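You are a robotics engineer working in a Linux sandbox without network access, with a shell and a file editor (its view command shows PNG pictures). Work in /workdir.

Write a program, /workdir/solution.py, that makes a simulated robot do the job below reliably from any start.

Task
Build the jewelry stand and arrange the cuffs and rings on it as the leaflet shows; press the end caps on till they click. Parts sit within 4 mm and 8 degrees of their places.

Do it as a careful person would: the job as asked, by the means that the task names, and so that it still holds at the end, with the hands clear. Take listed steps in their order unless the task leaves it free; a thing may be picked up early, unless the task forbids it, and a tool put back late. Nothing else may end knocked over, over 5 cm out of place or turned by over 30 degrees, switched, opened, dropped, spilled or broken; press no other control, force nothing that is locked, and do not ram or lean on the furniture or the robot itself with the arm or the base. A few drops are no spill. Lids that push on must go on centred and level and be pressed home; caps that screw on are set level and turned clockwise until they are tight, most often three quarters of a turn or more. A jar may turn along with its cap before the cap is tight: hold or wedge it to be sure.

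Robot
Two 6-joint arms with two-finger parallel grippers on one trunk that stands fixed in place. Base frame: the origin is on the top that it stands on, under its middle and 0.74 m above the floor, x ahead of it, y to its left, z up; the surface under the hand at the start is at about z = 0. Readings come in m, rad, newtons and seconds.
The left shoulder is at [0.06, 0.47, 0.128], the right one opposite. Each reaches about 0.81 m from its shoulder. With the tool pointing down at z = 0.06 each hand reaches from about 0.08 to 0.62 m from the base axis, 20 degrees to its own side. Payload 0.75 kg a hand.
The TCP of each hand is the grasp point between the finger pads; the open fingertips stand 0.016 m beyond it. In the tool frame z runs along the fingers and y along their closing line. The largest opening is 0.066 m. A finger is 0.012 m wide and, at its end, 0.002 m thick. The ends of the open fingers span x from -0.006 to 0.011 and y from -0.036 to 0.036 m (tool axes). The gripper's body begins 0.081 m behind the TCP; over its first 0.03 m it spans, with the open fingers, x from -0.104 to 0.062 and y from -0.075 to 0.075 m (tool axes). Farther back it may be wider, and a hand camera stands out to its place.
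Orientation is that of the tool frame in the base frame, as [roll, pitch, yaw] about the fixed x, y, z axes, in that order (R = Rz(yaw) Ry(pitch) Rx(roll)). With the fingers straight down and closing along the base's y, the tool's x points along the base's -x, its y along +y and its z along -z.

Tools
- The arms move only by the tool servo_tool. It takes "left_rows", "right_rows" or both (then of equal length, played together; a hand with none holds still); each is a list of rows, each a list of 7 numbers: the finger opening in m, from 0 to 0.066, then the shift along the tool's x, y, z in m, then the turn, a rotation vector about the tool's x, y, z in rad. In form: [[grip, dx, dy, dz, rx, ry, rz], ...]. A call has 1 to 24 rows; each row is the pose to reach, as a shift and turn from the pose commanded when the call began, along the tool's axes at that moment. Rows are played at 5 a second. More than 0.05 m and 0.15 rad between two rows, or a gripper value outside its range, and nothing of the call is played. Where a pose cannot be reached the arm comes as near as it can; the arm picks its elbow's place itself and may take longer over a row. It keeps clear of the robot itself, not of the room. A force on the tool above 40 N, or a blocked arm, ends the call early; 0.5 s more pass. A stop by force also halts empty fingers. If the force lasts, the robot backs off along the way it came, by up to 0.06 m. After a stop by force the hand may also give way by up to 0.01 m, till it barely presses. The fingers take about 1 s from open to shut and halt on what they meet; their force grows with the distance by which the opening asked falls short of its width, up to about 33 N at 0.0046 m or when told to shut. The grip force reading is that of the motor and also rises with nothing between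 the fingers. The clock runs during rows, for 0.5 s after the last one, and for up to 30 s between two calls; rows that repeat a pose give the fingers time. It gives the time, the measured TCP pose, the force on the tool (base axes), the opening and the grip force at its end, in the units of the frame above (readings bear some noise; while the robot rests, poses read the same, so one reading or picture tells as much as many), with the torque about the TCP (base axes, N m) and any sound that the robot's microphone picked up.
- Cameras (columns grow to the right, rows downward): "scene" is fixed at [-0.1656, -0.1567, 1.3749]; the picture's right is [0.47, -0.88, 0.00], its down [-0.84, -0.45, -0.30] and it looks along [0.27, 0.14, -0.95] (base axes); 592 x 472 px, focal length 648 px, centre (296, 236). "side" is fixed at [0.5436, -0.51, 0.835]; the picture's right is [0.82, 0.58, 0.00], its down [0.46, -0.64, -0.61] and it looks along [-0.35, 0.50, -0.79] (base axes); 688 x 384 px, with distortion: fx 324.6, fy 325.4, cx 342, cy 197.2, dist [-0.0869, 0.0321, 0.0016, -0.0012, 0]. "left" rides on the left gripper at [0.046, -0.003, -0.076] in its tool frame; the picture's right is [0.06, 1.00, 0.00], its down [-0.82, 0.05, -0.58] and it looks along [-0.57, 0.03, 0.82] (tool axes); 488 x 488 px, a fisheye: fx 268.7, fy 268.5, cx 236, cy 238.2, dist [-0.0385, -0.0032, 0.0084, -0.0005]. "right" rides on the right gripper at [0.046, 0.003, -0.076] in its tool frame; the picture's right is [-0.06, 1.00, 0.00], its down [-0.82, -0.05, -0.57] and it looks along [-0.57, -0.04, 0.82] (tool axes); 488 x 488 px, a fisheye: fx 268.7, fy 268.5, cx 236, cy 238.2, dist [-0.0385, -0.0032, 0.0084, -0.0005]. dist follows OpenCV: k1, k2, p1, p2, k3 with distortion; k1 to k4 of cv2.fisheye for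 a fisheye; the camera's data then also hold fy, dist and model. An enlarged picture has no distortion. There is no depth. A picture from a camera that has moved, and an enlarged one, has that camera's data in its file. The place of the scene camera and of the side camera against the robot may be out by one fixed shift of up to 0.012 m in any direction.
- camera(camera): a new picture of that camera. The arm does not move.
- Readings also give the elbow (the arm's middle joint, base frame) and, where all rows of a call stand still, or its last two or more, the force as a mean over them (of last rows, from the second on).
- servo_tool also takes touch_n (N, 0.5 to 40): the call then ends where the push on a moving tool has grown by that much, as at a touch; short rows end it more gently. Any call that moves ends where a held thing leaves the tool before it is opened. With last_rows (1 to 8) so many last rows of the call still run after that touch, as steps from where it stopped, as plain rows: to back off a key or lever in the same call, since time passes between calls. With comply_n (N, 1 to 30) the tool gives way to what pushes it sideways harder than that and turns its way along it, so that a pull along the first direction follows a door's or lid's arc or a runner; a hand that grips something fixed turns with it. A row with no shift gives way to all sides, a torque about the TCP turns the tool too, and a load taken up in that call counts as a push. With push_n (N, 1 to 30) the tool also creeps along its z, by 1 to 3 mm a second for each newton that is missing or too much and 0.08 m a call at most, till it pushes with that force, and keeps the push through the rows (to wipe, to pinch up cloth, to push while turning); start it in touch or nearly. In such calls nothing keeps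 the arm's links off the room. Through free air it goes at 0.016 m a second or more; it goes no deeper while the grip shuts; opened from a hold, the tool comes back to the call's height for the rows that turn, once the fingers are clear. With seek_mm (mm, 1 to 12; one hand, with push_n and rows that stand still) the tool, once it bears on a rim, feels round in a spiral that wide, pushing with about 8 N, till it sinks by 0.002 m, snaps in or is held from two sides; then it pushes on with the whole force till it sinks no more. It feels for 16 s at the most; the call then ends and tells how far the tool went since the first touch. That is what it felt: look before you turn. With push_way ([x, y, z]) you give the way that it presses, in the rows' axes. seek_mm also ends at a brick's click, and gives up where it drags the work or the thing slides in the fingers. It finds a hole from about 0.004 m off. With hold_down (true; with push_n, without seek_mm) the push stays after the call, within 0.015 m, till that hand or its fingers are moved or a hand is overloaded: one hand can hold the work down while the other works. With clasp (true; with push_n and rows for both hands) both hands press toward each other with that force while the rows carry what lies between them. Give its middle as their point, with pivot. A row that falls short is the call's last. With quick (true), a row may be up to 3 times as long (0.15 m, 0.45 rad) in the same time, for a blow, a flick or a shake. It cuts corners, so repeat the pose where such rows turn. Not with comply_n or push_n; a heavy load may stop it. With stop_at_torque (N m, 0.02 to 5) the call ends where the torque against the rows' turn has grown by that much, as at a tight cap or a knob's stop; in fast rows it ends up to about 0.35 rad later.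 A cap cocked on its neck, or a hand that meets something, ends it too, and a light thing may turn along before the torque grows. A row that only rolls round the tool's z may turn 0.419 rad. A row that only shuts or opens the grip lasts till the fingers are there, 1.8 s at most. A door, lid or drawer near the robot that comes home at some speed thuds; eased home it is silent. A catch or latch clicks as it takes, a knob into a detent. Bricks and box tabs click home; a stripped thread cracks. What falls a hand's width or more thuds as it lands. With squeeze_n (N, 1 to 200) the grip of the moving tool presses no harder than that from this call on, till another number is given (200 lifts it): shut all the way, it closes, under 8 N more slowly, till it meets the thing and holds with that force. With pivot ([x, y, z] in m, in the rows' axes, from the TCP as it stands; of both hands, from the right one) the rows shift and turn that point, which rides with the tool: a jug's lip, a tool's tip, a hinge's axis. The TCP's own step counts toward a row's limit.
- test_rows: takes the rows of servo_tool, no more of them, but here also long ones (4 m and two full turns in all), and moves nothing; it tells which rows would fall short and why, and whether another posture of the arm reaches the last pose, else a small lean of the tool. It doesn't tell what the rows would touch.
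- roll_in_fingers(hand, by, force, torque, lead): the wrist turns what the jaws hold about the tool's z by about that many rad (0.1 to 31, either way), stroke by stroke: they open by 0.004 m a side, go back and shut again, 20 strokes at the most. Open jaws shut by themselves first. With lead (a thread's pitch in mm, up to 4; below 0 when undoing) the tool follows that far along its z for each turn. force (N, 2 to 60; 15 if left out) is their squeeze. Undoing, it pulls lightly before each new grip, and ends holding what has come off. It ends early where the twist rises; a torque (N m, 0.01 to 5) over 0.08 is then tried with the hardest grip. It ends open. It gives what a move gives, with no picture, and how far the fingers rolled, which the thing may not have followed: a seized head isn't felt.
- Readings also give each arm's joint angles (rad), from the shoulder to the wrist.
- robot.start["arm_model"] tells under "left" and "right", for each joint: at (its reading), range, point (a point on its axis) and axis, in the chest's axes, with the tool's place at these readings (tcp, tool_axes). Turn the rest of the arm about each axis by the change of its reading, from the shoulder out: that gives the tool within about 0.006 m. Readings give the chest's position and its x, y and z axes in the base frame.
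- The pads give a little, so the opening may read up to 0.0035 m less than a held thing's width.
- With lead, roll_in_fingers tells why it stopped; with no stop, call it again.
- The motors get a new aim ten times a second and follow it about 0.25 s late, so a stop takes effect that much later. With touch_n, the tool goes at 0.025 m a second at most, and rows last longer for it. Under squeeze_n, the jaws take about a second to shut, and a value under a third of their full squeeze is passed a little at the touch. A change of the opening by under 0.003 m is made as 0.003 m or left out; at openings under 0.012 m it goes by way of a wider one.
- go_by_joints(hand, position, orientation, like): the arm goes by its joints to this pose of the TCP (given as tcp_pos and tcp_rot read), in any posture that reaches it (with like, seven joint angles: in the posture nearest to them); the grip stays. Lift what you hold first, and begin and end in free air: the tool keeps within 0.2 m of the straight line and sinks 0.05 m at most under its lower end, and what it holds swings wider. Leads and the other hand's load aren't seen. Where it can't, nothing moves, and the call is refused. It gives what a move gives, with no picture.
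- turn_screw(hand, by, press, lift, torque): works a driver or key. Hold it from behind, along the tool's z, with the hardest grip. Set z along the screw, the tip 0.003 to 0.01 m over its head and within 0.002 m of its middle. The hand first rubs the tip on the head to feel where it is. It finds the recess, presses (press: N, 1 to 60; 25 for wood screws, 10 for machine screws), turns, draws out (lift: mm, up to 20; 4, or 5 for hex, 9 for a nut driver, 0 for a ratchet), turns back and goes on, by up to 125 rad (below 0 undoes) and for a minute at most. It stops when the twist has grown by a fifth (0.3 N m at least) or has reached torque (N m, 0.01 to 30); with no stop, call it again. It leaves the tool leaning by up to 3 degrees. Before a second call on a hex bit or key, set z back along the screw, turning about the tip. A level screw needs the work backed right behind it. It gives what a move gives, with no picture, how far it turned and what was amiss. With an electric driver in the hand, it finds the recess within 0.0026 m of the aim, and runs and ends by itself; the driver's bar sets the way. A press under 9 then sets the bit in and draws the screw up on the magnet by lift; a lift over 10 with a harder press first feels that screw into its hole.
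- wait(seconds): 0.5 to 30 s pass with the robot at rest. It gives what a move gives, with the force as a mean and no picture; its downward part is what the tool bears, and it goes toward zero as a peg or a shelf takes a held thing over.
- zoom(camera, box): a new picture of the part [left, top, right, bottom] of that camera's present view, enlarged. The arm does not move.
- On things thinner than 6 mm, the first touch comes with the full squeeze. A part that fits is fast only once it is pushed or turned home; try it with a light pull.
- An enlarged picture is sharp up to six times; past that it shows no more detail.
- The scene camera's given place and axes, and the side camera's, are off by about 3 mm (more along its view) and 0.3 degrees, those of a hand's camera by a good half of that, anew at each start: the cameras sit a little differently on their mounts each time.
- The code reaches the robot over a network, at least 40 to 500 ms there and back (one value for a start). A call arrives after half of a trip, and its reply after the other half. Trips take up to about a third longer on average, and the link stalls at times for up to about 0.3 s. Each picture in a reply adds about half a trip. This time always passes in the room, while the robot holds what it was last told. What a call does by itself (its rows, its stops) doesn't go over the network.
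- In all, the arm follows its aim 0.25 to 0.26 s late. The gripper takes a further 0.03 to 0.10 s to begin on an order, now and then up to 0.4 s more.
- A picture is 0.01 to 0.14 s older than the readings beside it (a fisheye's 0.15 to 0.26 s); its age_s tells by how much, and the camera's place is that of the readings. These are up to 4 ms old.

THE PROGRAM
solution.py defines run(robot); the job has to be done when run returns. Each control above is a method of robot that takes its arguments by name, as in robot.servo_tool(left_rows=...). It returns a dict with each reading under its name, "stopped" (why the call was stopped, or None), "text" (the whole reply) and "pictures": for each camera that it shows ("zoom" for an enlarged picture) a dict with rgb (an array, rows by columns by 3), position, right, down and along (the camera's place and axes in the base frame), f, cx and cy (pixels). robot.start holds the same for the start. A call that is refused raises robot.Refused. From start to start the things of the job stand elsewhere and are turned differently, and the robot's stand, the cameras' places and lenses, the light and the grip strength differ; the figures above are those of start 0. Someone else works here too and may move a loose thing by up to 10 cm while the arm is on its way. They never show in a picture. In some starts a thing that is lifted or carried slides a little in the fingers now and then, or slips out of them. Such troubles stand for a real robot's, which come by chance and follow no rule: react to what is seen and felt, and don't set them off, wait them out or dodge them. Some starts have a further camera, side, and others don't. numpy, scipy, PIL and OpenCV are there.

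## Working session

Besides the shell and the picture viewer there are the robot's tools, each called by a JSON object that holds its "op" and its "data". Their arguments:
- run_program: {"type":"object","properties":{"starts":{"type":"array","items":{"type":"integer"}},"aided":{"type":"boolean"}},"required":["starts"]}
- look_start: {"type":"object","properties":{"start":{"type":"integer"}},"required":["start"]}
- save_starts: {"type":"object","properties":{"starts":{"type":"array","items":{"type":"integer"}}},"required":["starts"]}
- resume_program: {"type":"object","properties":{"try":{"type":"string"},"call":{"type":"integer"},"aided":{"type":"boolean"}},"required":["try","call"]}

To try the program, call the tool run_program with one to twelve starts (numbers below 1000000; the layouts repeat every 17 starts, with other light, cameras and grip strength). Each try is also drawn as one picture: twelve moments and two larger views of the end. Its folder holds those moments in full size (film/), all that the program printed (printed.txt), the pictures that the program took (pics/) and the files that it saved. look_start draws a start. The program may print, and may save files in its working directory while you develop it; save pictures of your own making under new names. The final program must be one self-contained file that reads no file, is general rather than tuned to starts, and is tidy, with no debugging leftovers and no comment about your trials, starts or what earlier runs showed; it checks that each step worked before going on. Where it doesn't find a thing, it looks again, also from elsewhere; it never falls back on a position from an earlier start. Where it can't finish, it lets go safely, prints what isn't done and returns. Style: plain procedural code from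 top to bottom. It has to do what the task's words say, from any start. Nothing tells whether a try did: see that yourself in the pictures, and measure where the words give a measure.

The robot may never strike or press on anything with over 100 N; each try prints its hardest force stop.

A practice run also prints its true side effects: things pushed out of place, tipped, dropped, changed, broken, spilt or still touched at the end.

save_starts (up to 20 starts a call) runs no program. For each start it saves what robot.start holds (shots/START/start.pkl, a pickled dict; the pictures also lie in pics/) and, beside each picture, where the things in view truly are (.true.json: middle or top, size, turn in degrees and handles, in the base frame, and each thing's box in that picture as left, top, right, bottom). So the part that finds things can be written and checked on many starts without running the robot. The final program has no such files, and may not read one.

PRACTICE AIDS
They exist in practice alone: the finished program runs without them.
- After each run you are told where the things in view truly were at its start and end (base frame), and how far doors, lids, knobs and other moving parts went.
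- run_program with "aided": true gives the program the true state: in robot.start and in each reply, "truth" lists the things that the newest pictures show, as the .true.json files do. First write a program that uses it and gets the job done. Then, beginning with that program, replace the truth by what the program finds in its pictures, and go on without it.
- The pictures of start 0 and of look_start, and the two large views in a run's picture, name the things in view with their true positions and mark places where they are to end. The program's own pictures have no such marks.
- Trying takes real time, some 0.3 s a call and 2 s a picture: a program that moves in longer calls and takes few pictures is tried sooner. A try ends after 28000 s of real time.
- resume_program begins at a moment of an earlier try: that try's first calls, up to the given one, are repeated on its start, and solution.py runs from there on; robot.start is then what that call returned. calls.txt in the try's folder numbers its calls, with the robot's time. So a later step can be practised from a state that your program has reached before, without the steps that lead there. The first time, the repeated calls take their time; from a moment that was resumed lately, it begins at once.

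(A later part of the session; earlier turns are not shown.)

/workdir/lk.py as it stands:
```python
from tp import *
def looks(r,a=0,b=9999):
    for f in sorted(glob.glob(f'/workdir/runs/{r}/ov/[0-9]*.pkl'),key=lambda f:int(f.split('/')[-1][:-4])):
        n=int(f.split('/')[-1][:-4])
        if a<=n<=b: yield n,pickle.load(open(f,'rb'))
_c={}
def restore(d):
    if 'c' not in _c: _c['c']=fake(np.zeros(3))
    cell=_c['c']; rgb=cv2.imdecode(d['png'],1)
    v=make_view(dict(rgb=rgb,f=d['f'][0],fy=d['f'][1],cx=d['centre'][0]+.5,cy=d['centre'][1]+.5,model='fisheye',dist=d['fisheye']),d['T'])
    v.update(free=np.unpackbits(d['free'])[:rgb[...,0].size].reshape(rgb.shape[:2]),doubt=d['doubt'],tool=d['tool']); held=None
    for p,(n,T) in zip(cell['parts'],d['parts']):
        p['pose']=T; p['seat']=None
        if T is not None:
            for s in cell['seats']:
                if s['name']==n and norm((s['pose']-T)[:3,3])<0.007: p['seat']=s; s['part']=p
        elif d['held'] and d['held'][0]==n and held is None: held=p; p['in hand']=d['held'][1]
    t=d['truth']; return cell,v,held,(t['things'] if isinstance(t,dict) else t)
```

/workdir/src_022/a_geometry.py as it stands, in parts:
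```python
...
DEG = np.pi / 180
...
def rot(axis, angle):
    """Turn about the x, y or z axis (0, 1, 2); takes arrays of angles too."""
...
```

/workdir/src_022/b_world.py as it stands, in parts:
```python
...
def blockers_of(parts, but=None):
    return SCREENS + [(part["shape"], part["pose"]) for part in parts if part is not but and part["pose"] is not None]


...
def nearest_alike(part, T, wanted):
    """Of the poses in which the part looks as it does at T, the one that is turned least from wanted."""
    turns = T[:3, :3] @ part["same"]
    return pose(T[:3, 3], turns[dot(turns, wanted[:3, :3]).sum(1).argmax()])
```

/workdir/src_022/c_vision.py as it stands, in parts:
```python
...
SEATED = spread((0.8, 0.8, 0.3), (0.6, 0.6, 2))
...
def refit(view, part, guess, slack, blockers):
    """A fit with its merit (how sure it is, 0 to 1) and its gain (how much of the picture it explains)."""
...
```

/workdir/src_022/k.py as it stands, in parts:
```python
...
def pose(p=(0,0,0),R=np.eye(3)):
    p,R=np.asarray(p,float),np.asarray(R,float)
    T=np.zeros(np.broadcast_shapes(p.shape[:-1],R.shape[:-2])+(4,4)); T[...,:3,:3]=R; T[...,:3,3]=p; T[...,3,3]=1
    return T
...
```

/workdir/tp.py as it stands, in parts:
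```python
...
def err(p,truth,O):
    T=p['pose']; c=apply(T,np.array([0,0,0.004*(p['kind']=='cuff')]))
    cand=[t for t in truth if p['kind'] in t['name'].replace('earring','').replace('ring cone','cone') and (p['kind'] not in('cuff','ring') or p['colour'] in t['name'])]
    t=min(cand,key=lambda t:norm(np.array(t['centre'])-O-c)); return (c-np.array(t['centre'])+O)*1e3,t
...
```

```bash
cd /workdir && export OMP_NUM_THREADS=1 OPENBLAS_NUM_THREADS=1 && cat > f2.py <<'EOF'
from lk import *
for r,a,b in (('023_start1032',1262,1290),('023_start1032',1314,1340)):
  for n,d in looks(r,a,b):
    cell,v,held,truth=restore(d); out=[]
    for p in cell['parts']:
        if p['kind']=='cuff' and p['seat']:
            bl=blockers_of(cell['parts'],p); T=nearest_alike(p,p['pose'],p['seat']['pose']); T[:3,:3]=p['seat']['pose'][:3,:3]
            R=[refit(v,p,T@pose(R=rot(0,a*DEG)),SEATED,bl) for a in (-28,-14,0,14,28)]
            out.append('%s t%d '%(p['colour'][:3],err(p,truth,d['O'])[1]['tilt'])+' '.join('%2.0f'%(q['support']*100) for q in R))
    print(n,d['hand'][0],' | '.join(out))
EOF
python3 f2.py; ls runs/023_start1032/ov/13*jpg
```

```text
1262 l tea t4 66 63 65 63 65 | gol t4 69 67 68 66 67 | bla t4 63 63 64 63 63 | sil t4 78 78 77 77 77
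1266 l tea t4 62 62 63 63 64 | gol t4 65 69 72 72 73 | bla t4 58 58 60 59 60 | sil t4 56 60 63 62 63
1269 l tea t4 39 39 39 34 38 | gol t4 60 61 67 68 67 | bla t4 50 50 50 50 56 | sil t4 34 32 40 30 30
1275 r tea t4 63 66 71 71 72 | gol t4 57 57 57 58 57 | bla t4 59 60 63 63 63 | sil t4 52 54 53 54 55
1278 r tea t4 52 52 61 60 61 | gol t4 43 43 48 46 48 | bla t4 66 65 64 66 63 | sil t4 43 43 47 51 51
1284 l tea t4 69 70 69 70 69 | gol t4 64 64 64 64 65 | bla t4 75 75 76 76 75 | sil t4 62 59 61 59 60
1287 l tea t4 70 70 70 72 71 | gol t4 69 69 69 69 69 | bla t4 76 76 76 77 77 | sil t4 62 62 62 61 62
1314 l tea t26 80 77 77 77 75 | bla t24 70 68 70 70 71 | sil t33 25 26 26 25 25
1320 l tea t26 68 67 66 67 67 | gol t1 63 63 63 63 63 | bla t24 71 72 73 73 72 | sil t33 36 32 34 31 33
1323 l tea t26 66 65 64 66 67 | gol t1 67 71 74 75 75 | bla t24 61 60 60 61 61 | sil t33 63 62 64 65 66
1326 l tea t26 42 42 42 42 48 | gol t1 59 60 68 65 68 | bla t24 52 52 51 52 52 | sil t33 25 26 26 27 27
1332 r tea t26 66 66 70 70 72 | gol t1 60 59 62 60 59 | bla t24 66 65 66 67 68 | sil t33 56 55 55 55 56
1335 r tea t26 61 60 66 68 70 | gol t1 49 50 54 54 55 | bla t24 68 68 69 69 73 | sil t33 40 46 46 43 46
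runs/023_start1032/ov/1314.jpg
runs/023_start1032/ov/1320.jpg
runs/023_start1032/ov/1323.jpg
runs/023_start1032/ov/1326.jpg
runs/023_start1032/ov/1332.jpg
runs/023_start1032/ov/1335.jpg
runs/023_start1032/ov/1337.jpg
runs/023_start1032/ov/134.jpg
```

```bash
cd /workdir && ls && wc -l src/* && cat build.sh ed.py res.sh && cat src/g_job*
```

```text
__pycache__
ba.pkl
ba.py
build.sh
cal0.py
cal1.py
cm.py
col.py
dev.py
e3.py
ed.py
f1.py
f2.py
fg.py
found.pkl
g1.py
g2.py
geo0.py
hop.py
i1.py
i2.py
i3.py
i4.py
i5.py
kin0.py
lag.py
lf.py
lg.sh
lk.py
mc.py
mont.py
ob.py
ob2.py
pics
pv.py
rect.py
res.sh
runs
sh.pkl
sh.py
shots
solution.py
src
src_015
src_022
st.py
start0
tp.py
tq.py
tr.py
ts.py
v
   196 src/a_geometry.py
   146 src/b_world.py
   355 src/c_vision.py
   205 src/d_arm.py
    46 src/e1.py
    26 src/e2.py
   214 src/e_plan.py
   193 src/f_look.py
   434 src/g_job.py
    33 src/k.py
    33 src/x1.py
   171 src/z_debug.py
  2052 total
#!/bin/bash
# build.sh [extra pieces...]
cd /workdir/src; cat a_geometry.py b_world.py c_vision.py d_arm.py e_plan.py f_look.py g_job.py $(for p in "$@"; do echo $p.py; done) > ../solution.py; cd ..; python3 -m py_compile solution.py && wc -l solution.py
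def sub(path,a,b,n=1):
    path='/workdir/src/'+path+'.py'
    s=open(path).read(); assert s.count(a)==n,(path,a,s.count(a)); open(path,'w').write(s.replace(a,b))
def func(path,name,new):
    import re
    path='/workdir/src/'+path+'.py'; s=open(path).read()
    i=s.index('\ndef '+name+'(')+1; m=re.search(r'\n\n\n(?=\S)',s[i:]); j=i+m.start() if m else len(s.rstrip('\n'))
    open(path,'w').write(s[:i]+new.strip('\n')+s[j:] if new else s[:i-2]+s[j:])
#!/bin/bash
# res.sh run call [stop-seat] : build solution.py to go on from a dumped state
./build.sh z_debug; echo "_STATE='$(base64 -w0 runs/$1/ov/state$(printf %04d $2).pkl)'; _STOP=${3:-0}" >> solution.py


# ---------------------------------------------------------------------------------------- the job

# How far a held part may be from where it is expected: squared up by the pads, after a slide, or askew.
IN_HAND = spread((0.7, 0.05, 0.7), (0.05, 1, 0.05)), spread((6, 0.05, 6), (0.05, 12, 0.05)), spread((3, 1, 3), 6)
TRIES = 8


def measure(view, part, slack, blockers):
    """The best fit of a part near its noted pose; a fit that strays from it has to be clearly better."""
    results = [refit(view, part, part["pose"], slack, blockers)]
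    points = apply(part["pose"], part["shape"]["points"] * 1.2)
    if np.ptp(ground_height(points)) > 0 and not part["seat"]:
        results += fits_lying(view, part, part["pose"], blockers)
    results.append(refit(view, part, part["pose"], LOOSE, blockers))
    scores = [result["support"] for result in results] - np.r_[0, np.full(len(results) - 2, 0.03), 0.15]
    best = results[scores.argmax()]
    return dict(best, found=scores.max() > 0.33 and best["weakest"] > 0.17)


def is_reversed(view, part, blockers, margin):
    """Whether a view shows the part with its ends the other way round."""
    gains = [refit(view, part, T, LYING, blockers)["gain"] * odds(part, T)
             for T in (part["pose"], part["pose"] @ pose(R=OVER))]
    return gains[1] > margin * gains[0] > 0


def shows_ends(part, ray=Z):
    """Whether a view from above, or along some other ray, tells the part's one end from the other."""
    return "telling" in part and norm(unit(ray) @ part["pose"][:3, part["telling"]]) > 0.75


def sight(arm, part):
    """Measures a part that lies under the hand; forgets it if it isn't there."""
    view, blockers = look(arm, part), blockers_of(arm["cell"]["parts"], part)
    result = measure(view, part, LEVEL, blockers)
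    if not result["found"]:
        rule_out(part)
        raise Setback(f"the {part['name']} isn't where it was")
    part["pose"] = result["pose"]
    if shows_ends(part) and shows_ends(part, (part["pose"] - view["T"])[:3, 3]) and is_reversed(view, part, blockers, 1.12):
        part.update(pose=part["pose"] @ pose(R=OVER), seat=None)
        raise Setback(f"the {part['name']} lies the other way round")
    return view


def tell_ends(cell, part):
    """Looks from the side at a part whose ends look the same from above."""
    centre, axis = part["pose"][:3, 3], part["pose"][:3, part["telling"][0]]
    options = [(abs(unit((true_tool(arm, q) @ arm["mount"])[:3, 3] - centre) @ axis) - 0.1 * strain(q), arm, q)
               for arm in cell["arms"] for q in vantages(arm, centre, 0.13)]
    if options:
        _, arm, q = max(options, key=lambda option: option[0])
        make_way(arm)
        arm["grip"] = WIDE_OPEN
        travel(arm, q)
        if is_reversed(sight(arm, part), part, blockers_of(cell["parts"], part), 1):
            part["pose"] = part["pose"] @ pose(R=OVER)


def follow(view, part, blockers):
    """Renews the pose of a part that is in its seat, if the view shows it well."""
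    result = refit(view, part, part["pose"], SEATED, blockers)
    if result["weakest"] > 0.4 and result["length"] > 2 * part["shape"]["radius"]:
        part["pose"] = result["pose"]


def take(move):
    """Comes down on a part, grips it and lifts it."""
    arm, part = move["arm"], move["part"]
    grasp = inv(part["pose"]) @ move["take"]
    height = clearing_height(part, part["pose"], move["take"])
    arm["grip"] = min(move["width"] + MARGIN, WIDE_OPEN)
    travel(arm, joints_for(arm, raised(move["take"], height + HOVER)))
    for tolerance in (1.2 * MM, 0.8 * MM):
        sight(arm, part)
        align(arm, raised(part["pose"] @ grasp, height), TIPS, tolerance, 2 * MM)
    glide(arm, raised(part["pose"] @ grasp, 3 * MM))
    align(arm, part["pose"] @ grasp, TIPS, 0.9 * MM, 0.6 * MM)
    offset = step_to(np.eye(4), inv(true_tool(arm)) @ part["pose"] @ grasp)
    part["in hand"] = moved(np.eye(4), offset * [1, 0, 1, 0, 1, 0]) @ inv(grasp)
    set_grip(arm, 0)
    forget(part)
    if not -5 * MM < arm["opening"] - move["width"] < 3 * MM:
        raise Setback(f"the fingers missed the {part['name']}")
    arm["held"] = part
    glide(arm, raised(true_tool(arm), height + HOVER), learn=False)


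def sight_in_hand(arm, view, target):
    """Measures how the part sits in the fingers, and checks that it can go into its seat like that."""
    part, turn = arm["held"], np.kron(np.eye(2), view["tool"][:3, :3])
    results = [fit(view, part["shape"], view["tool"] @ part["in hand"],
                   turn @ carried(slack, part["in hand"][:3, 3] - TIPS) @ turn.T, blockers_of(arm["cell"]["parts"]))
               for slack in IN_HAND]
    best = np.argmax([result["support"] for result in results] - np.array([0, 0.05, 0.15]))
    if results[best]["support"] > 0.4:
        part["in hand"] = inv(view["tool"]) @ results[best]["pose"]
    elif target["seat"]:
        raise Setback(f"the {part['name']} isn't seen in the hand")
    if best and target["seat"] and not np.isfinite(move_as_held(arm, [target])["cost"]):
        raise Setback(f"the {part['name']} has slid too far in the fingers")


def aim(arm, target, near, view):
    """Measures what the held part goes onto; gives the tool's pose that puts the one on the other."""
    part, parts, goal = arm["held"], arm["cell"]["parts"], target["pose"].copy()
    for seat in target["parents"]:
        parent = seat["part"]
        follow(view, parent, [*blockers_of(parts, parent), (part["shape"], view["tool"] @ part["in hand"])])
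        shift = nearest_alike(parent, parent["pose"], seat["pose"]) @ inv(seat["pose"])
        point = np.r_[seat["pose"][:2, 3], goal[2, 3]]
        shares = np.array(dict(cuff=(1, 0.4), ring=(0, 0)).get(part["kind"], (1, 1))) / len(target["parents"])
        goal[:2, 3] += shares * (apply(shift, point) - point)[:2]
        if part["kind"] == "cap":
            goal[:3, :3] = rot(2, np.arctan2(shift[1, 0], shift[0, 0])) @ goal[:3, :3]
    return nearest_alike(part, goal, near @ part["in hand"]) @ inv(part["in hand"])


def lower(arm, T, entry):
    """Lowers the tool onto T in small steps till it is held up; gives its height over T."""
    wanted = height = true_tool(arm)[2, 3] - T[2, 3]
    while wanted > -3 * MM:
        step = 2.5 * MM if wanted > entry - 5 * MM else np.clip(wanted - MM, 2.5 * MM, 12 * MM)
        wanted, before = wanted - step, height
        glide(arm, raised(T, wanted), learn=wanted > entry + MM)
        height = true_tool(arm)[2, 3] - T[2, 3]
        if height > wanted + 3.5 * MM and before - height < 0.5 * step:
            break
    return height


def set_in(arm, target, T):
    """Lowers the held part into its place; where it lands on a rim, lifts it and tries a little aside."""
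    part, entry = arm["held"], target["entry"]
    foot = np.r_[target["pose"][:2, 3], apply(target["pose"], part["shape"]["points"])[:, 2].min()]
    inward = unit((arm["shoulder"] - T)[:3, 3] * [1, 1, 0]) * 0.4 * MM * (entry < 20 * MM)
    for attempt in range(14):
        if attempt % 3 == 0:
            view = look(arm)
            sight_in_hand(arm, view, target)
            T = aim(arm, target, T, view)
            align(arm, raised(T, entry + 5 * MM), apply(inv(T), foot), 1.2 * MM, 1.5 * MM)
            T = aim(arm, target, T, look(arm))
        aside = pose(inward + rot(2, 2.4 * attempt) @ Y * 0.7 * MM * np.sqrt(max(attempt - 1, 0)))
        align(arm, raised(aside @ T, entry + 3.5 * MM), apply(inv(T), foot), 0.6 * MM, 1.5 * MM)
        height = lower(arm, aside @ T, entry)
        if height < max(0.45 * entry if entry < 20 * MM else 0, 4 * MM) or arm["clicked"] or attempt and not entry:
            break
        glide(arm, raised(T, entry + 6 * MM + HOVER * (attempt % 3 == 2)), learn=False)
    else:
        raise Setback(f"the {part['name']} doesn't go in")
    if part["kind"] in ("bar", "cuff", "ring") and target["seat"]:
        glide(arm, raised(T, height + 2 * MM), learn=False)
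        T = aim(arm, target, T, look(arm))
        align(arm, raised(T, height + 2 * MM), part["in hand"][:3, 3], 0.7 * MM, 1.2 * MM)


def let_go(arm):
    """Opens the fingers a little and lifts them clear of the part."""
    part, tool = arm["held"], true_tool(arm)
    part.update({"pose": tool @ part["in hand"], "ruled out": []})
    arm["held"] = None
    set_grip(arm, arm["opening"] + MARGIN + MM)
    glide(arm, raised(tool, clearing_height(part, part["pose"], tool) + HOVER / 2), learn=False)


def sits_in(part, seat, across):
    """Whether a part is at the height of a seat, is turned like it, and is no farther aside than this."""
    miss = step_to(nearest_alike(part, part["pose"], seat["pose"]), seat["pose"])
    return (norm(miss[:2]) < across and abs(miss[2]) < 4.5 * MM
            and norm(miss[3:]) < max(7 * DEG, 3 * MM / part["shape"]["radius"]))


def put(move):
    """Carries the held part to its target, sets it in, lets go and checks how it sits."""
    arm, part, target = move["arm"], move["part"], move["target"]
    travel(arm, joints_for(arm, raised(move["put"], target["entry"] + 4 * MM + HOVER)))
    arm["clicked"] = False
    try:
        set_in(arm, target, move["put"])
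    except Setback:
        if not arm["clicked"]:
            raise
    if target["seat"]:
        part["seat"], target["part"] = target, part
        target["clicked"] = arm["clicked"] and part["kind"] == "cap"
    let_go(arm)
    if target["seat"] and target["clicked"]:
        return
    part["pose"][2, 3] = target["pose"][2, 3]
    view = sight(arm, part)
    if not sits_in(part, target, 6 * MM):
        part["seat"] = None
    for other in arm["cell"]["parts"]:
        if other["seat"] and other is not part:
            follow(view, other, blockers_of(arm["cell"]["parts"], other))


def push_till_click(arm):
    """Pushes straight down with the fingertips, harder and harder, and then eases off."""
    start, correction = arm["q"], np.zeros(6)
    axes, points, tool = chain(start + arm["errors"][6:12])
    give = dot(axes, np.cross(apply(tool, TIP_CORNER) - points, -Z)) / STIFFNESS
    arm["clicked"] = False
    for push in np.arange(4, 44, 2.5):
        play(arm, [at_rest(arm, start) + give * push + correction] * 2)
        correction = correction + 0.7 * (start - arm["q"]) * [1, 0.3, 0.3, 1, 1, 1]
        if arm["clicked"] or arm["force"] > 32:
            break
    play(arm, np.linspace(arm["command"], at_rest(arm, arm["q"]) + 3 * give, 5)[1:])


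def press_home(cell, seat):
    """Presses a cap home with the shut fingertips on its middle, and leaves its upright standing straight."""
    cap, top, tilts, options = seat["part"], Z * 7 * MM, np.arange(10, 50, 5) * DEG, []
    for arm in cell["arms"]:
        R = rot(2, np.arctan2(*(cap["pose"] - arm["shoulder"])[1::-1, 3])) @ rot(1, -tilts) @ DOWN
        T = pose(apply(cap["pose"], top) - R @ TIP_CORNER, R)
        costs = strain(joints_for(arm, raised(T, HOVER))) + (tilts / (30 * DEG)) ** 2
        options.append((costs.min(), arm, T[costs.argmin()]))
    _, arm, T = min(options, key=lambda option: option[0])
    make_way(arm)
    arm["grip"] = 0.0
    travel(arm, joints_for(arm, raised(T, HOVER)))
    for height, tolerance in ((8 * MM, 1.2 * MM), (4 * MM, 0.7 * MM)):
        follow(look(arm, cap), cap, blockers_of(cell["parts"], cap))
        T[:3, 3] += apply(cap["pose"], top) - apply(T, TIP_CORNER)
        align(arm, raised(T, height), TIP_CORNER, tolerance, 1.5 * MM)
    lower(arm, T, 0)
    if not seat["clicked"]:
        try:
            push_till_click(arm)
        finally:
            seat["clicked"] = arm["clicked"]
    T[:2, 3] += seat["pose"][:2, 3] - apply(cap["pose"], top)[:2]
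    T[2, 3] = true_tool(arm)[2, 3] - 2.5 * MM
    goal = T.copy()
    for _ in range(5):
        glide(arm, goal, learn=False)
        miss = (apply(T, TIP_CORNER) - apply(true_tool(arm), TIP_CORNER))[:2]
        if norm(miss) < 0.8 * MM:
            break
        goal[:2, 3] += 0.6 * miss
    cap["pose"][:2, 3] = seat["pose"][:2, 3] - miss
    glide(arm, raised(T, 5 * MM), learn=False)
    arm["grip"] = 40 * MM
    glide(arm, raised(T, HOVER), learn=False)
    result = measure(look(arm, cap), cap, SEATED, blockers_of(cell["parts"], cap))
    if result["found"]:
        cap["pose"] = result["pose"]
    if not seat["clicked"] and not (result["found"] and sits_in(cap, seat, 6 * MM)):
        cap["seat"] = None


def is_filled(seat):
    return seat["part"] is not None and seat["part"]["seat"] is seat


def is_done(seat):
    """Cuffs and caps have room to stray, and are measured; the other parts are held by their seats."""
    if not is_filled(seat):
        return False
    kind = seat["part"]["kind"]
    return kind not in ("cap", "cuff") or sits_in(seat["part"], seat, 2.6 * MM) and (kind == "cuff" or seat["clicked"])


def loose_parts(cell, name):
    return [part for part in cell["parts"] if part["name"] == name and part["pose"] is not None and not part["seat"]]


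def find(cell, name):
    """The loose parts of a name; looks for them, from more and more places, if none is known."""
    if not cell["surveyed"] or not loose_parts(cell, name):
        survey(cell)
    if not loose_parts(cell, name):
        hunt(cell, lambda: loose_parts(cell, name))
    if not loose_parts(cell, name):
        for part in cell["parts"]:
            part["ruled out"] = part["ruled out"][1:]
        raise Setback(f"no {name} is in sight")
    return loose_parts(cell, name)


def work_on(cell, seat):
    """Makes one move toward getting a step of the leaflet done."""
    if is_filled(seat) and seat["part"]["kind"] == "cap":
        return press_home(cell, seat)
    parts = [seat["part"]] if is_filled(seat) else find(cell, seat["name"])
    for part in parts:
        if not part["seat"] and sits_in(part, seat, 3 * MM):
            part["seat"], seat["part"] = seat, part
            return
        if "telling" in part and not shows_ends(part):
            tell_ends(cell, part)
    move = plan(cell, parts, seat)
    if not move:
        for part in loose_parts(cell, seat["name"]):
            rule_out(part)
        raise Setback(f"no way to take the {seat['name']}")
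    make_way(move["arm"])
    take(move)
    put(move)


def inspect(cell):
    """Looks at the stand from both sides and renews the poses of its parts; forgets those that are gone."""
    parts, views = cell["parts"], []
    for arm in cell["arms"]:
        make_way(arm)
        for point in np.array([(STAND_X, 40, 90), (-40, 50, 40)]) * [1, np.sign(SHOULDERS[arm["hand"]][1, 3]), 1] * MM:
            postures = vantages(arm, point, 0.16)
            if len(postures):
                arm["grip"] = WIDE_OPEN
                travel(arm, postures[strain(postures).argmin()])
                views.append(look(arm))
        park(arm)
    for seat in [seat for seat in cell["seats"][::-1] if is_filled(seat)]:
        part = seat["part"]
        results = [measure(view, part, SEATED, blockers_of(parts, part)) for view in views if view["located"]]
        found = [result for result in results if result["found"]]
        fixed = seat["clicked"] or any(is_filled(other) and other["part"]["pose"][2, 3] > part["pose"][2, 3]
                                       and (any(parent is seat for parent in other["parents"])
                                            or norm((other["pose"] - seat["pose"])[:2, 3]) < MM)
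                                       for other in cell["seats"])
        if found:
            part["pose"] = max(found, key=lambda result: result["gain"])["pose"]
            if not fixed and not sits_in(part, seat, 6 * MM):
                part["seat"] = None
        elif not fixed and any(result["length"] > 2 * part["shape"]["radius"] for result in results):
            forget(part)


def recover(arm):
    """Gets a hand clear of the work, and sets down what it holds on a free spot."""
    note(arm, arm["robot"].wait(seconds=1.5))
    if arm["held"] and arm["opening"] < 5 * MM:
        arm["held"]["fallen"], arm["held"] = True, None
    if not arm["held"]:
        set_grip(arm, max(arm["grip"], arm["opening"] + MARGIN, 20 * MM))
    path = np.array([lifted(arm["q"], height) for height in true_tool(arm)[2, 3] + np.arange(1, 8) * 8 * MM])
    path = path[gaps(arm, path, true_tool(arm, path), arm["opening"], WALLS).min(1) > 0]
    if len(path) and true_tool(arm)[2, 3] < 0.18:
        drive(arm, path, learn=False)
    if arm["held"]:
        move = move_as_held(arm, resting_places(arm["cell"], arm["held"]))
        if not np.isfinite(move["cost"]):
            raise Setback(f"no place to put the {arm['held']['name']} down")
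        put(move)


def let_down(arm):
    """The last resort for a held part: lowers it straight down till it is held up, and lets go."""
    part, tool = arm["held"], true_tool(arm)
    lower(arm, raised(tool, -apply(tool @ part["in hand"], part["shape"]["points"])[:, 2].min()), 0)
    let_go(arm)
    forget(part)


def succeeds(cell, action, *arguments):
    try:
        action(*arguments)
    except (Setback, cell["robot"].Refused) as setback:
        print("Setback:", setback)
        cell["surveyed"] = False
        return False
    return True


def attempt(cell, action, *arguments):
    """Does a piece of work and tells whether it went through; if not, gets the hands empty and clear."""
    if succeeds(cell, action, *arguments):
        return True
    for arm in cell["arms"]:
        if not any(succeeds(cell, recover, arm) for _ in range(3)) and arm["held"]:
            succeeds(cell, let_down, arm)
    return False


def set_up(robot):
    """The record of the cell: arms, parts and seats."""
    cell = dict(robot=robot, arms=[], parts=[], seats=[], surveyed=False)
    for hand in SHOULDERS:
        arm = {"robot": robot, "cell": cell, "hand": hand, "grip": WIDE_OPEN, "held": None, "sag": np.zeros(6),
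               "band": np.ones(6), "errors": np.zeros(24), "doubt": ERRORS, "last look": np.zeros(6), "adrift": True}
        note(arm, robot.start)
        arm["command"] = arm["q"]
        cell["arms"].append(arm)
    place_robot(cell, at(-350, 0, 0))
    for name, T, entry, parents in STEPS:
        cell["seats"].append(dict(name=name, pose=T, entry=entry * MM, seat=True, part=None, clicked=False, tries=0,
                                  parents=[cell["seats"][k] for k in parents]))
    grasps = {name: grasps_of(kind) for name, kind in KINDS.items()}
    for name in PARTS:
        colour, kind = name.split()
        pockets = KINDS[kind].get("pockets", []) + [seat["pose"] for seat in cell["seats"] if seat["name"] == name]
        cell["parts"].append({**KINDS[kind], "name": name, "kind": kind, "colour": colour, "grasps": grasps[kind],
                              "pockets": pockets, "pose": None, "seat": None, "ruled out": [], "fallen": False})
    return cell


def get_bearings(cell):
    """Finds the plate and the parts, and learns where the hands truly are."""
    for arm in cell["arms"]:
        go_by_joints(arm, at_rest(arm, parking(arm)))
    locate_plate(cell)
    survey(cell)
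    for arm in cell["arms"]:
        calibrate(arm)
    hunt(cell, lambda: all(part["pose"] is not None for part in cell["parts"]))


def build(cell):
    """Goes through the leaflet's steps in their order, then inspects the stand and mends what is amiss."""
    for _ in range(3):
        for seat in cell["seats"]:
            while not is_done(seat) and seat["tries"] < TRIES:
                seat["tries"] += 1
                attempt(cell, work_on, cell, seat)
            if not is_filled(seat):
                return
        if attempt(cell, inspect, cell) and all(is_done(seat) for seat in cell["seats"]):
            return


def run(robot):
    cell = set_up(robot)
    if any(attempt(cell, get_bearings, cell) for _ in range(3)):
        build(cell)
    for arm in cell["arms"]:
        attempt(cell, park, arm)
    undone = [seat["name"] for seat in cell["seats"] if not is_done(seat)]
    print("Not done: " + ", ".join(undone) if undone else "Done: both caps clicked, and all parts are in their places.")
```

```bash
cd /workdir && cat src/a_geometry.py src/b_world.py
```

```text
"""Builds the jewelry stand of the leaflet and arranges the cuffs and rings on it.

Poses are 4 x 4 matrices in the plate's frame: the origin lies on the table under the middle of the
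base plate, x points to the leaflet, y to the left and z up. Lengths are in metres.
"""
import cv2
import numpy as np
from numpy.linalg import inv, norm
from scipy.spatial.distance import cdist
from scipy.spatial.transform import Rotation

MM = 0.001
DEG = np.pi / 180
X, Y, Z = np.eye(3)
DOWN = np.diag([-1.0, 1.0, -1.0])
RANDOM = np.random.default_rng(0)


# ------------------------------------------------------------------------------------------ poses

def rot(axis, angle):
    """Turn about the x, y or z axis (0, 1, 2); takes arrays of angles too."""
    angle = np.asarray(angle, float)
    R = np.zeros(angle.shape + (3, 3))
    i, j = (axis + 1) % 3, (axis + 2) % 3
    R[..., axis, axis] = 1
    R[..., i, i] = R[..., j, j] = np.cos(angle)
    R[..., j, i] = np.sin(angle)
    R[..., i, j] = -np.sin(angle)
    return R


def pose(place=(0, 0, 0), R=np.eye(3)):
    place, R = np.asarray(place, float), np.asarray(R, float)
    T = np.zeros(np.broadcast_shapes(place.shape[:-1], R.shape[:-2]) + (4, 4))
    T[..., :3, :3], T[..., :3, 3], T[..., 3, 3] = R, place, 1
    return T


def at(x, y, z, yaw=0):
    """Pose from millimetres and degrees."""
    return pose(np.array([x, y, z]) * MM, rot(2, yaw * DEG))


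def apply(T, points):
    return points @ np.swapaxes(T[..., :3, :3], -1, -2) + (T[..., None, :3, 3] if T.ndim > 2 else T[:3, 3])


def moved(T, step):
    """T shifted by step[:3] and turned about its own origin by the rotation vector step[3:]."""
    step = np.asarray(step, float)
    return pose(T[..., :3, 3] + step[..., :3], Rotation.from_rotvec(step[..., 3:]).as_matrix() @ T[..., :3, :3])


def step_to(T, goal):
    """The step that moved() needs to get from T to goal."""
    return np.r_[goal[:3, 3] - T[:3, 3], Rotation.from_matrix(goal[:3, :3] @ T[:3, :3].T).as_rotvec()]


def raised(T, height):
    return pose(np.multiply.outer(height, Z)) @ T


def unit(v):
    return v / (norm(v, axis=-1, keepdims=True) + 1e-15)


def dot(a, b):
    return (a * b).sum(-1)


def spread(shift, turn):
    """Covariance of a pose from standard deviations in millimetres and degrees (one or three each)."""
    return np.diag(np.r_[np.ones(3) * shift * MM, np.ones(3) * turn * DEG] ** 2)


def carried(covariance, offset):
    """The covariance of a rigid body's pose, taken at a point that lies at an offset."""
    lever = np.eye(6)
    lever[:3, 3:] = np.cross(offset, np.eye(3))
    return lever @ covariance @ lever.T


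# ----------------------------------------------------------------------------------------- shapes

def loft(rings, closed=False, pitch=2.5):
    """Solid through a series of vertex rings (mm), with points along its edges and on its faces."""
    V = np.array(list(rings) + ([rings[0]] if closed else []), float) * MM
    quads = np.stack([V[:-1], np.roll(V[:-1], -1, 1), np.roll(V[1:], -1, 1), V[1:]], 2).reshape(-1, 4, 3)
    if not closed:
        quads = np.concatenate([quads, V[:1, ::-1], V[-1:]])
    area = np.cross(quads[:, 2] - quads[:, 0], quads[:, 3] - quads[:, 1])
    quads, area = quads[norm(area, axis=1) > 1e-10], area[norm(area, axis=1) > 1e-10]
    if dot(area, quads[:, 0]).sum() < 0:
        quads, area = quads[:, ::-1], -area
    normals = unit(area)
    owners = {}
    for face, corners in enumerate(np.rint(quads * 1e7).astype(int).tolist()):
        for k in range(4):
            owners[tuple(corners[k - 1]), tuple(corners[k])] = face, k
    edges = []
    for (a, b), (face, k) in owners.items():
        if a < b and (b, a) in owners and normals[face] @ normals[owners[b, a][0]] < 0.9999:
            start, run = quads[face, k - 1], quads[face, k] - quads[face, k - 1]
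            count = max(1, round(norm(run) / (pitch * MM)))
            edges += [(start + run * (i + 0.5) / count, run / count, normals[face], normals[owners[b, a][0]])
                      for i in range(count)]
    points, along, left, right = np.swapaxes(edges, 0, 1)
    sides = np.cross(normals[:, None], np.roll(quads, -1, 1) - quads)
    planes = np.concatenate([normals[:, None], sides], 1)
    faces = RANDOM.choice(len(quads), 160, p=norm(area, axis=1) / norm(area, axis=1).sum())
    skin = (RANDOM.dirichlet(np.ones(4), 160)[..., None] * quads[faces]).sum(1)
    return dict(points=points, along=along, left=left, right=right, sharp=dot(left, right) < 0.85,
                planes=planes, offsets=dot(planes, quads[:, [0, 0, 1, 2, 3]]),
                skin=skin, skin_normals=normals[faces], radius=norm(V, axis=2).max())


def lathe(profile, axis=2, start=0, end=360, steps=36):
    """Solid of revolution from (radius, height) pairs in mm."""
    order = [0, 1, 2] if axis == 2 else [2, 0, 1]
    angles = np.linspace(start, end, steps + 1) * DEG
    rings = [[np.array([r * np.cos(a), r * np.sin(a), h])[order] for r, h in profile] for a in angles]
    return loft(rings[:-1], True) if end - start == 360 else loft(rings)


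def stack(levels):
    """Solid from rectangles (half length x, half length y, height) in mm."""
    return loft([[(x, y, z), (-x, y, z), (-x, -y, z), (x, -y, z)] for x, y, z in levels])


def fork(levels):
    """U-shaped solid from (half thickness, outer y, outer z, inner y, inner z) down one prong, in mm."""
    return loft([[(t, s * y, z), (-t, s * y, z), (-t, s * v, w), (t, s * v, w)]
                 for s, prong in ((1, levels), (-1, levels[::-1])) for t, y, z, v, w in prong])


def hidden(shape, T, points, eye):
    """Which points the shape at pose T hides from the eye."""
    rays, origin = (points - eye) @ T[:3, :3], (eye - T[:3, 3]) @ T[:3, :3]
    near = np.flatnonzero(origin @ origin - (unit(rays) @ origin) ** 2 < shape["radius"] ** 2)
    result = np.zeros(len(points), bool)
    if not len(near):
        return result
    heights = shape["planes"] @ origin - shape["offsets"]
    facing = heights[:, 0] > 0
    rates = shape["planes"][facing] @ rays[near].T
    reach = heights[facing, :1] / np.maximum(-rates[:, 0], 1e-12)
    inside = (heights[facing, 1:, None] + reach[:, None] * rates[:, 1:] >= 0).all(1)
    result[near] = (inside & (reach < 1 - 0.5 * MM / norm(rays[near], axis=1))).any(0)
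    return result


def unhidden(points, eye, blockers):
    seen = np.ones(len(points), bool)
    for shape, T in blockers:
        seen &= ~hidden(shape, T, points, eye)
    return seen


def outline(shape, T, eye, blockers=()):
    """The bits of edge that the eye sees: middles, spans and, on the silhouette, the way outward."""
    pick, outward = np.arange(len(shape["points"])), 0 * shape["points"]
    if "planes" in shape:
        rays = (eye - T[:3, 3]) @ T[:3, :3] - shape["points"]
        left, right = dot(rays, shape["left"]) > 0, dot(rays, shape["right"]) > 0
        pick, outward = pick[(left != right) | left & shape["sharp"]], shape["left"] + shape["right"]
        outward[left == right] = 0
        blockers = [(shape, T), *blockers]
    pick = pick[unhidden(apply(T, shape["points"][pick]), eye, blockers)]
    return apply(T, shape["points"][pick]), shape["along"][pick] @ T[:3, :3].T, outward[pick] @ T[:3, :3].T


def lines(paths, pitch):
    """Edges that lie on no modelled solid, from paths of corners in mm."""
    edges = []
    for path in paths:
        for a, b in zip(np.array(path[:-1], float), np.array(path[1:], float)):
            count = max(1, round(norm(b - a) / pitch))
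            edges += [(a + (b - a) * (i + 0.5) / count, (b - a) / count) for i in range(count)]
    points, along = np.swapaxes(edges, 0, 1) * MM
    return dict(points=points, along=along)


def lattice(xs, ys, zs):
    """Points in mm on a grid; each axis is given as (first, last, count)."""
    return np.stack(np.meshgrid(*(np.linspace(*span) for span in (xs, ys, zs))), -1).reshape(-1, 3) * MM


def rectangle(x, y, length, width, z):
    return [(x + i * length / 2, y + j * width / 2, z) for i, j in ((1, 1), (-1, 1), (-1, -1), (1, -1), (1, 1))]


def circle(x, y, diameter, z, steps):
    return [(x + diameter / 2 * np.cos(a), y + diameter / 2 * np.sin(a), z)
            for a in np.linspace(0, 2 * np.pi, steps + 1)]



# -------------------------------------------------------------------------------------- the world

def solid(x, y, z, size, R=np.eye(3)):
    """An obstacle in mm: a box of three half sizes, or a cylinder of radius and half length."""
    return pose(np.array([x, y, z]) * MM, R), np.array(size) * MM


def ground_block(x, y, length, width, top):
    return solid(x, y, top / 2, (length / 2, width / 2, top / 2))


PLATE_TOP, SOCKET_FLOOR, POCKET_FLOOR, STAND_X = 29, 16, 14, 35
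BLOCKS = [(0, 0, 150, 230, PLATE_TOP), (75, 227.5, 60, 125, 27), (75, -207.5, 40, 100, 27)]
GROUND = [ground_block(72.5, 0, 521, 776, 9)] + [ground_block(*block) for block in BLOCKS]
GROUND += [ground_block(x, y, 8, 12, 13) for x in (-30.5, 1.2) for y in (185.2, 305.3)]
LEAFLET = pose(np.array([129, 0, 9]) * MM, rot(1, 29 * DEG)) @ at(10, 0, 170)
SOCKETS, CONE_HOLES, RECESS = [(STAND_X, -86), (STAND_X, 86)], [(-42, -25), (-42, -80)], (-36, 60)
UPRIGHT_STORE, CONE_STORE = [(75, 190), (75, 265)], [(75, -180), (75, -235)]
FIXTURE = lines(
    [rectangle(*block) for block in BLOCKS] + [rectangle(72.5, 0, 509, 764, 9)]
    + [rectangle(x, y, 37.6, 17.6, PLATE_TOP) for x, y in SOCKETS]
    + [rectangle(x, y, 37.6, 17.6, 27) for x, y in UPRIGHT_STORE]
    + [circle(x, y, 16.2, PLATE_TOP, 16) for x, y in CONE_HOLES] + [circle(*RECESS, 52.6, PLATE_TOP, 36)], 5)
SCREENS = [(stack([(length / 2 - 1, width / 2 - 1, 9), (length / 2 - 1, width / 2 - 1, top - 0.2)]), at(x, y, 0))
           for x, y, length, width, top in BLOCKS] + [(stack([(12, 215, -170), (12, 215, 175)]), LEAFLET)]

WALLS = [solid(465, 0, 300, (100, 900, 600)), solid(0, 742, 300, (900, 100, 600))]

ON_SIDE, ON_FACE, OVER = rot(0, np.pi / 2), rot(1, np.pi / 2), rot(0, np.pi)
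HALF_TURN = np.array([np.eye(3), rot(2, np.pi)])
ROUND = rot(2, np.arange(24) * 15 * DEG)

# Each kind of part: its shape, its hull as obstacles, the turns that leave it the same, the ways it can
# lie (the usual one first, each with the range and step of its heading in degrees), the pockets that it
# may stand in, the axes along which a view tells its ends apart, and its holds (closing axis, width,
# height on the part, how far the tips may reach past).
KINDS = dict(
    upright=dict(shape=fork([(7.9, 17.9, 54.9, 7.2, 54.9), (7.9, 17.9, 52.7, 5, 52.7),
                             (7.9, 17.9, -53.7, 5, 22.9), (7.9, 16.7, -54.9, 5, 22.9)]),
                 hull=[solid(0, 0, 0, (8, 18, 55))], same=HALF_TURN,
                 lies=[(np.eye(3), 180, 10), (ON_FACE, 360, 6), (ON_SIDE, 360, 6), (OVER, 180, 10)],
                 pockets=[at(x, y, POCKET_FLOOR + 55, 90) for x, y in UPRIGHT_STORE], telling=[0, 2],
                 holds=[("y", 36, 30, (8, 2)), ("y", 36, 10, (8, 2)), ("x", 16, 10, (8, 2))]),
    bar=dict(shape=lathe([(0, -92.7), (3.9, -92.7), (3.9, -76), (16, -76), (16, 76), (3.9, 76), (3.9, 92.7),
                          (0, 92.7)], axis=0),
             hull=[solid(0, 0, 0, (16, 76), ON_FACE), solid(0, 0, 0, (4, 93), ON_FACE)],
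             same=np.array([R @ S for R in rot(0, np.arange(24) * 15 * DEG) for S in HALF_TURN]),
             lies=[(np.eye(3), 180, 4)], holds=[("y", 32, 0, (11, 6))]),
    cap=dict(shape=stack([(0, 0, 7), (10.7, 20.7, 7), (10.7, 20.7, -7), (8.4, 18.4, -7), (8.4, 18.4, 2), (0, 0, 2)]),
             hull=[solid(0, 0, 0, (11, 21, 7))], same=HALF_TURN,
             lies=[(np.eye(3), 180, 10), (OVER, 180, 10), (ON_FACE, 360, 12), (ON_SIDE, 360, 15)],
             telling=[2], holds=[("x", 22, 0, (4.5, 3, 1)), ("y", 42, 0, (4.5, 3, 1))]),
    cuff=dict(shape=lathe([(28, -7.8), (28, 7.8), (25.5, 7.8), (25.5, -7.8)], axis=0, start=-43, end=223, steps=38),
              hull=[solid(0, 0, 0, (28, 8), ON_FACE)], same=HALF_TURN,
              lies=[(np.eye(3), 180, 7.5), (ON_FACE, 360, 15), (OVER, 180, 7.5)], holds=[("y", 56, 0, (8, 3))]),
    cone=dict(shape=lathe([(0, -33), (6.5, -33), (7.5, -32), (7.5, 11), (1.9, 33), (0, 33)], steps=24),
              hull=[solid(0, 0, 0, (7.5, 33))], same=ROUND, lies=[(ON_FACE, 360, 10), (np.eye(3), 1, 1)],
              pockets=[at(x, y, POCKET_FLOOR + 33) for x, y in CONE_STORE], telling=[0, 1, 2],
              holds=[("y", 15, 0, (8, 2))]),
    ring=dict(shape=lathe([(10.9, -4.5), (10.9, 4.5), (9.1, 4.5), (9.1, -4.5)]),
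              hull=[solid(0, 0, 0, (11, 4.5))], same=np.r_[ROUND, ROUND @ OVER],
              lies=[(np.eye(3), 1, 1), (ON_FACE, 180, 15)], holds=[("y", 22, 0, (2.7, 1.2, -0.3))]),
    dish=dict(shape=lathe([(0, -13), (25, -13), (25, 12.3), (22, 12.3), (22, -9.5), (0, -9.5)]),
              hull=[solid(0, 0, 0, (25, 13))], same=ROUND,
              lies=[(np.eye(3), 1, 1), (OVER, 1, 1), (ON_FACE, 360, 15)], telling=[2],
              holds=[("y", 50, 4, (5, 2, 0))]))

# Each colour: a path in the plane of (red against green, yellow against blue), its width, and the
# range of its brightness against that of the mat.
COLOURS = dict(
    walnut=([(0.21, 0.14), (0.27, 0.25), (0.48, 0.66)], 0.07, (0.0, 1.6)),
    velvet=([(0.28, 0.0), (0.8, 0.0)], 0.08, (0.3, 1.6)),
    gold=([(0.0, 0.3), (0.14, 0.62), (0.24, 0.8), (0.4, 1.35)], 0.08, (0.0, 9)),
    teal=([(-0.35, -0.17), (-1.4, -0.7)], 0.12, (0.0, 9)),
    green=([(-0.3, -0.1), (-0.29, 0.15), (-0.85, 0.2)], 0.12, (0.0, 9)),
    red=([(0.5, 0.15), (0.9, 0.45), (1.4, 0.65)], 0.13, (0.0, 9)),
    pink=([(0.14, 0.02), (0.6, 0.13)], 0.06, (0.8, 9)),
    black=([(-0.02, -0.12), (0.13, 0.16)], 0.06, (0.0, 0.65)),
    silver=([(-0.04, -0.1), (0.15, 0.22)], 0.06, (0.85, 9)))

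# The parts, the most striking ones first.
PARTS = ["velvet bar", "pink dish", "teal cuff", "green ring", "red ring", "walnut upright", "walnut upright",
         "walnut cone", "walnut cone", "gold cuff", "gold cap", "gold cap", "gold ring", "black cuff",
         "silver cuff", "silver ring"]

# The leaflet's steps in their order: the part, its place, how far above that (mm) it first meets
# something, and the earlier steps whose parts it goes onto.
STEPS = ([("walnut upright", at(x, y, SOCKET_FLOOR + 55, 90), 13, []) for x, y in SOCKETS]
         + [("velvet bar", at(STAND_X, 0, 98, 90), 44, [0, 1])]
         + [("gold cap", at(x, y, 124, 90), 9, [k]) for k, (x, y) in enumerate(SOCKETS)]
         + [(colour + " cuff", at(STAND_X, y, 88.5, 90), 45, [2])
            for colour, y in (("gold", 54), ("silver", 18), ("black", -18), ("teal", -54))]
         + [("walnut cone", at(x, y, SOCKET_FLOOR + 33), 13, []) for x, y in CONE_HOLES]
         + [(colour + " ring", at(*CONE_HOLES[k], PLATE_TOP + z), 57.5 - z, [9 + k])
            for colour, k, z in (("gold", 0, 4.5), ("silver", 1, 4.5), ("red", 0, 13.5), ("green", 1, 13.5))]
         + [("pink dish", at(*RECESS, SOCKET_FLOOR + 13), 13, [])])


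def distance(obstacle, points):
    """Signed distance of points from an obstacle."""
    T, size = obstacle
    d = np.abs((points - T[:3, 3]) @ T[:3, :3])
    if len(size) == 2:
        d = np.stack([np.hypot(d[..., 0], d[..., 1]), d[..., 2]], -1)
    d = d - size
    return norm(np.maximum(d, 0), axis=-1) + np.minimum(d.max(-1), 0)


def hull(part, T=None):
    return [((part["pose"] if T is None else T) @ place, size) for place, size in part["hull"]]


def blockers_of(parts, but=None):
    return SCREENS + [(part["shape"], part["pose"]) for part in parts if part is not but and part["pose"] is not None]


def ground_height(points, inset=MM):
    height = np.zeros(points.shape[:-1])
    for T, size in GROUND:
        height[(np.abs(points[..., :2] - T[:2, 3]) < size[:2] - inset).all(-1)] = 2 * size[2]
    return height


def set_down(shape, T, height):
    """T shifted up or down so that the lowest point of the shape is at this height."""
    return raised(T, height - apply(T, shape["points"])[:, 2].min())


def settled(shape, T, inset):
    """T tilted and lowered as the shape would come to rest on the steps of the ground."""
    points = shape["points"][::1 + len(shape["points"]) // 800]
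    tilts = np.array([(0, 0, 0, a, b, 0) for a in (0, -1, 1, -2, 2) for b in (0, -1, 1, -2, 2)], float)
    for size in (8, 8, 4, 2, 1, 0.5):
        trials = moved(T, tilts * size * DEG)
        places = apply(trials, points)
        lifts = (ground_height(places, inset) - places[..., 2]).max(1)
        T = raised(trials[lifts.argmin()], lifts.min())
    return T


def nearest_alike(part, T, wanted):
    """Of the poses in which the part looks as it does at T, the one that is turned least from wanted."""
    turns = T[:3, :3] @ part["same"]
    return pose(T[:3, 3], turns[dot(turns, wanted[:3, :3]).sum(1).argmax()])
```

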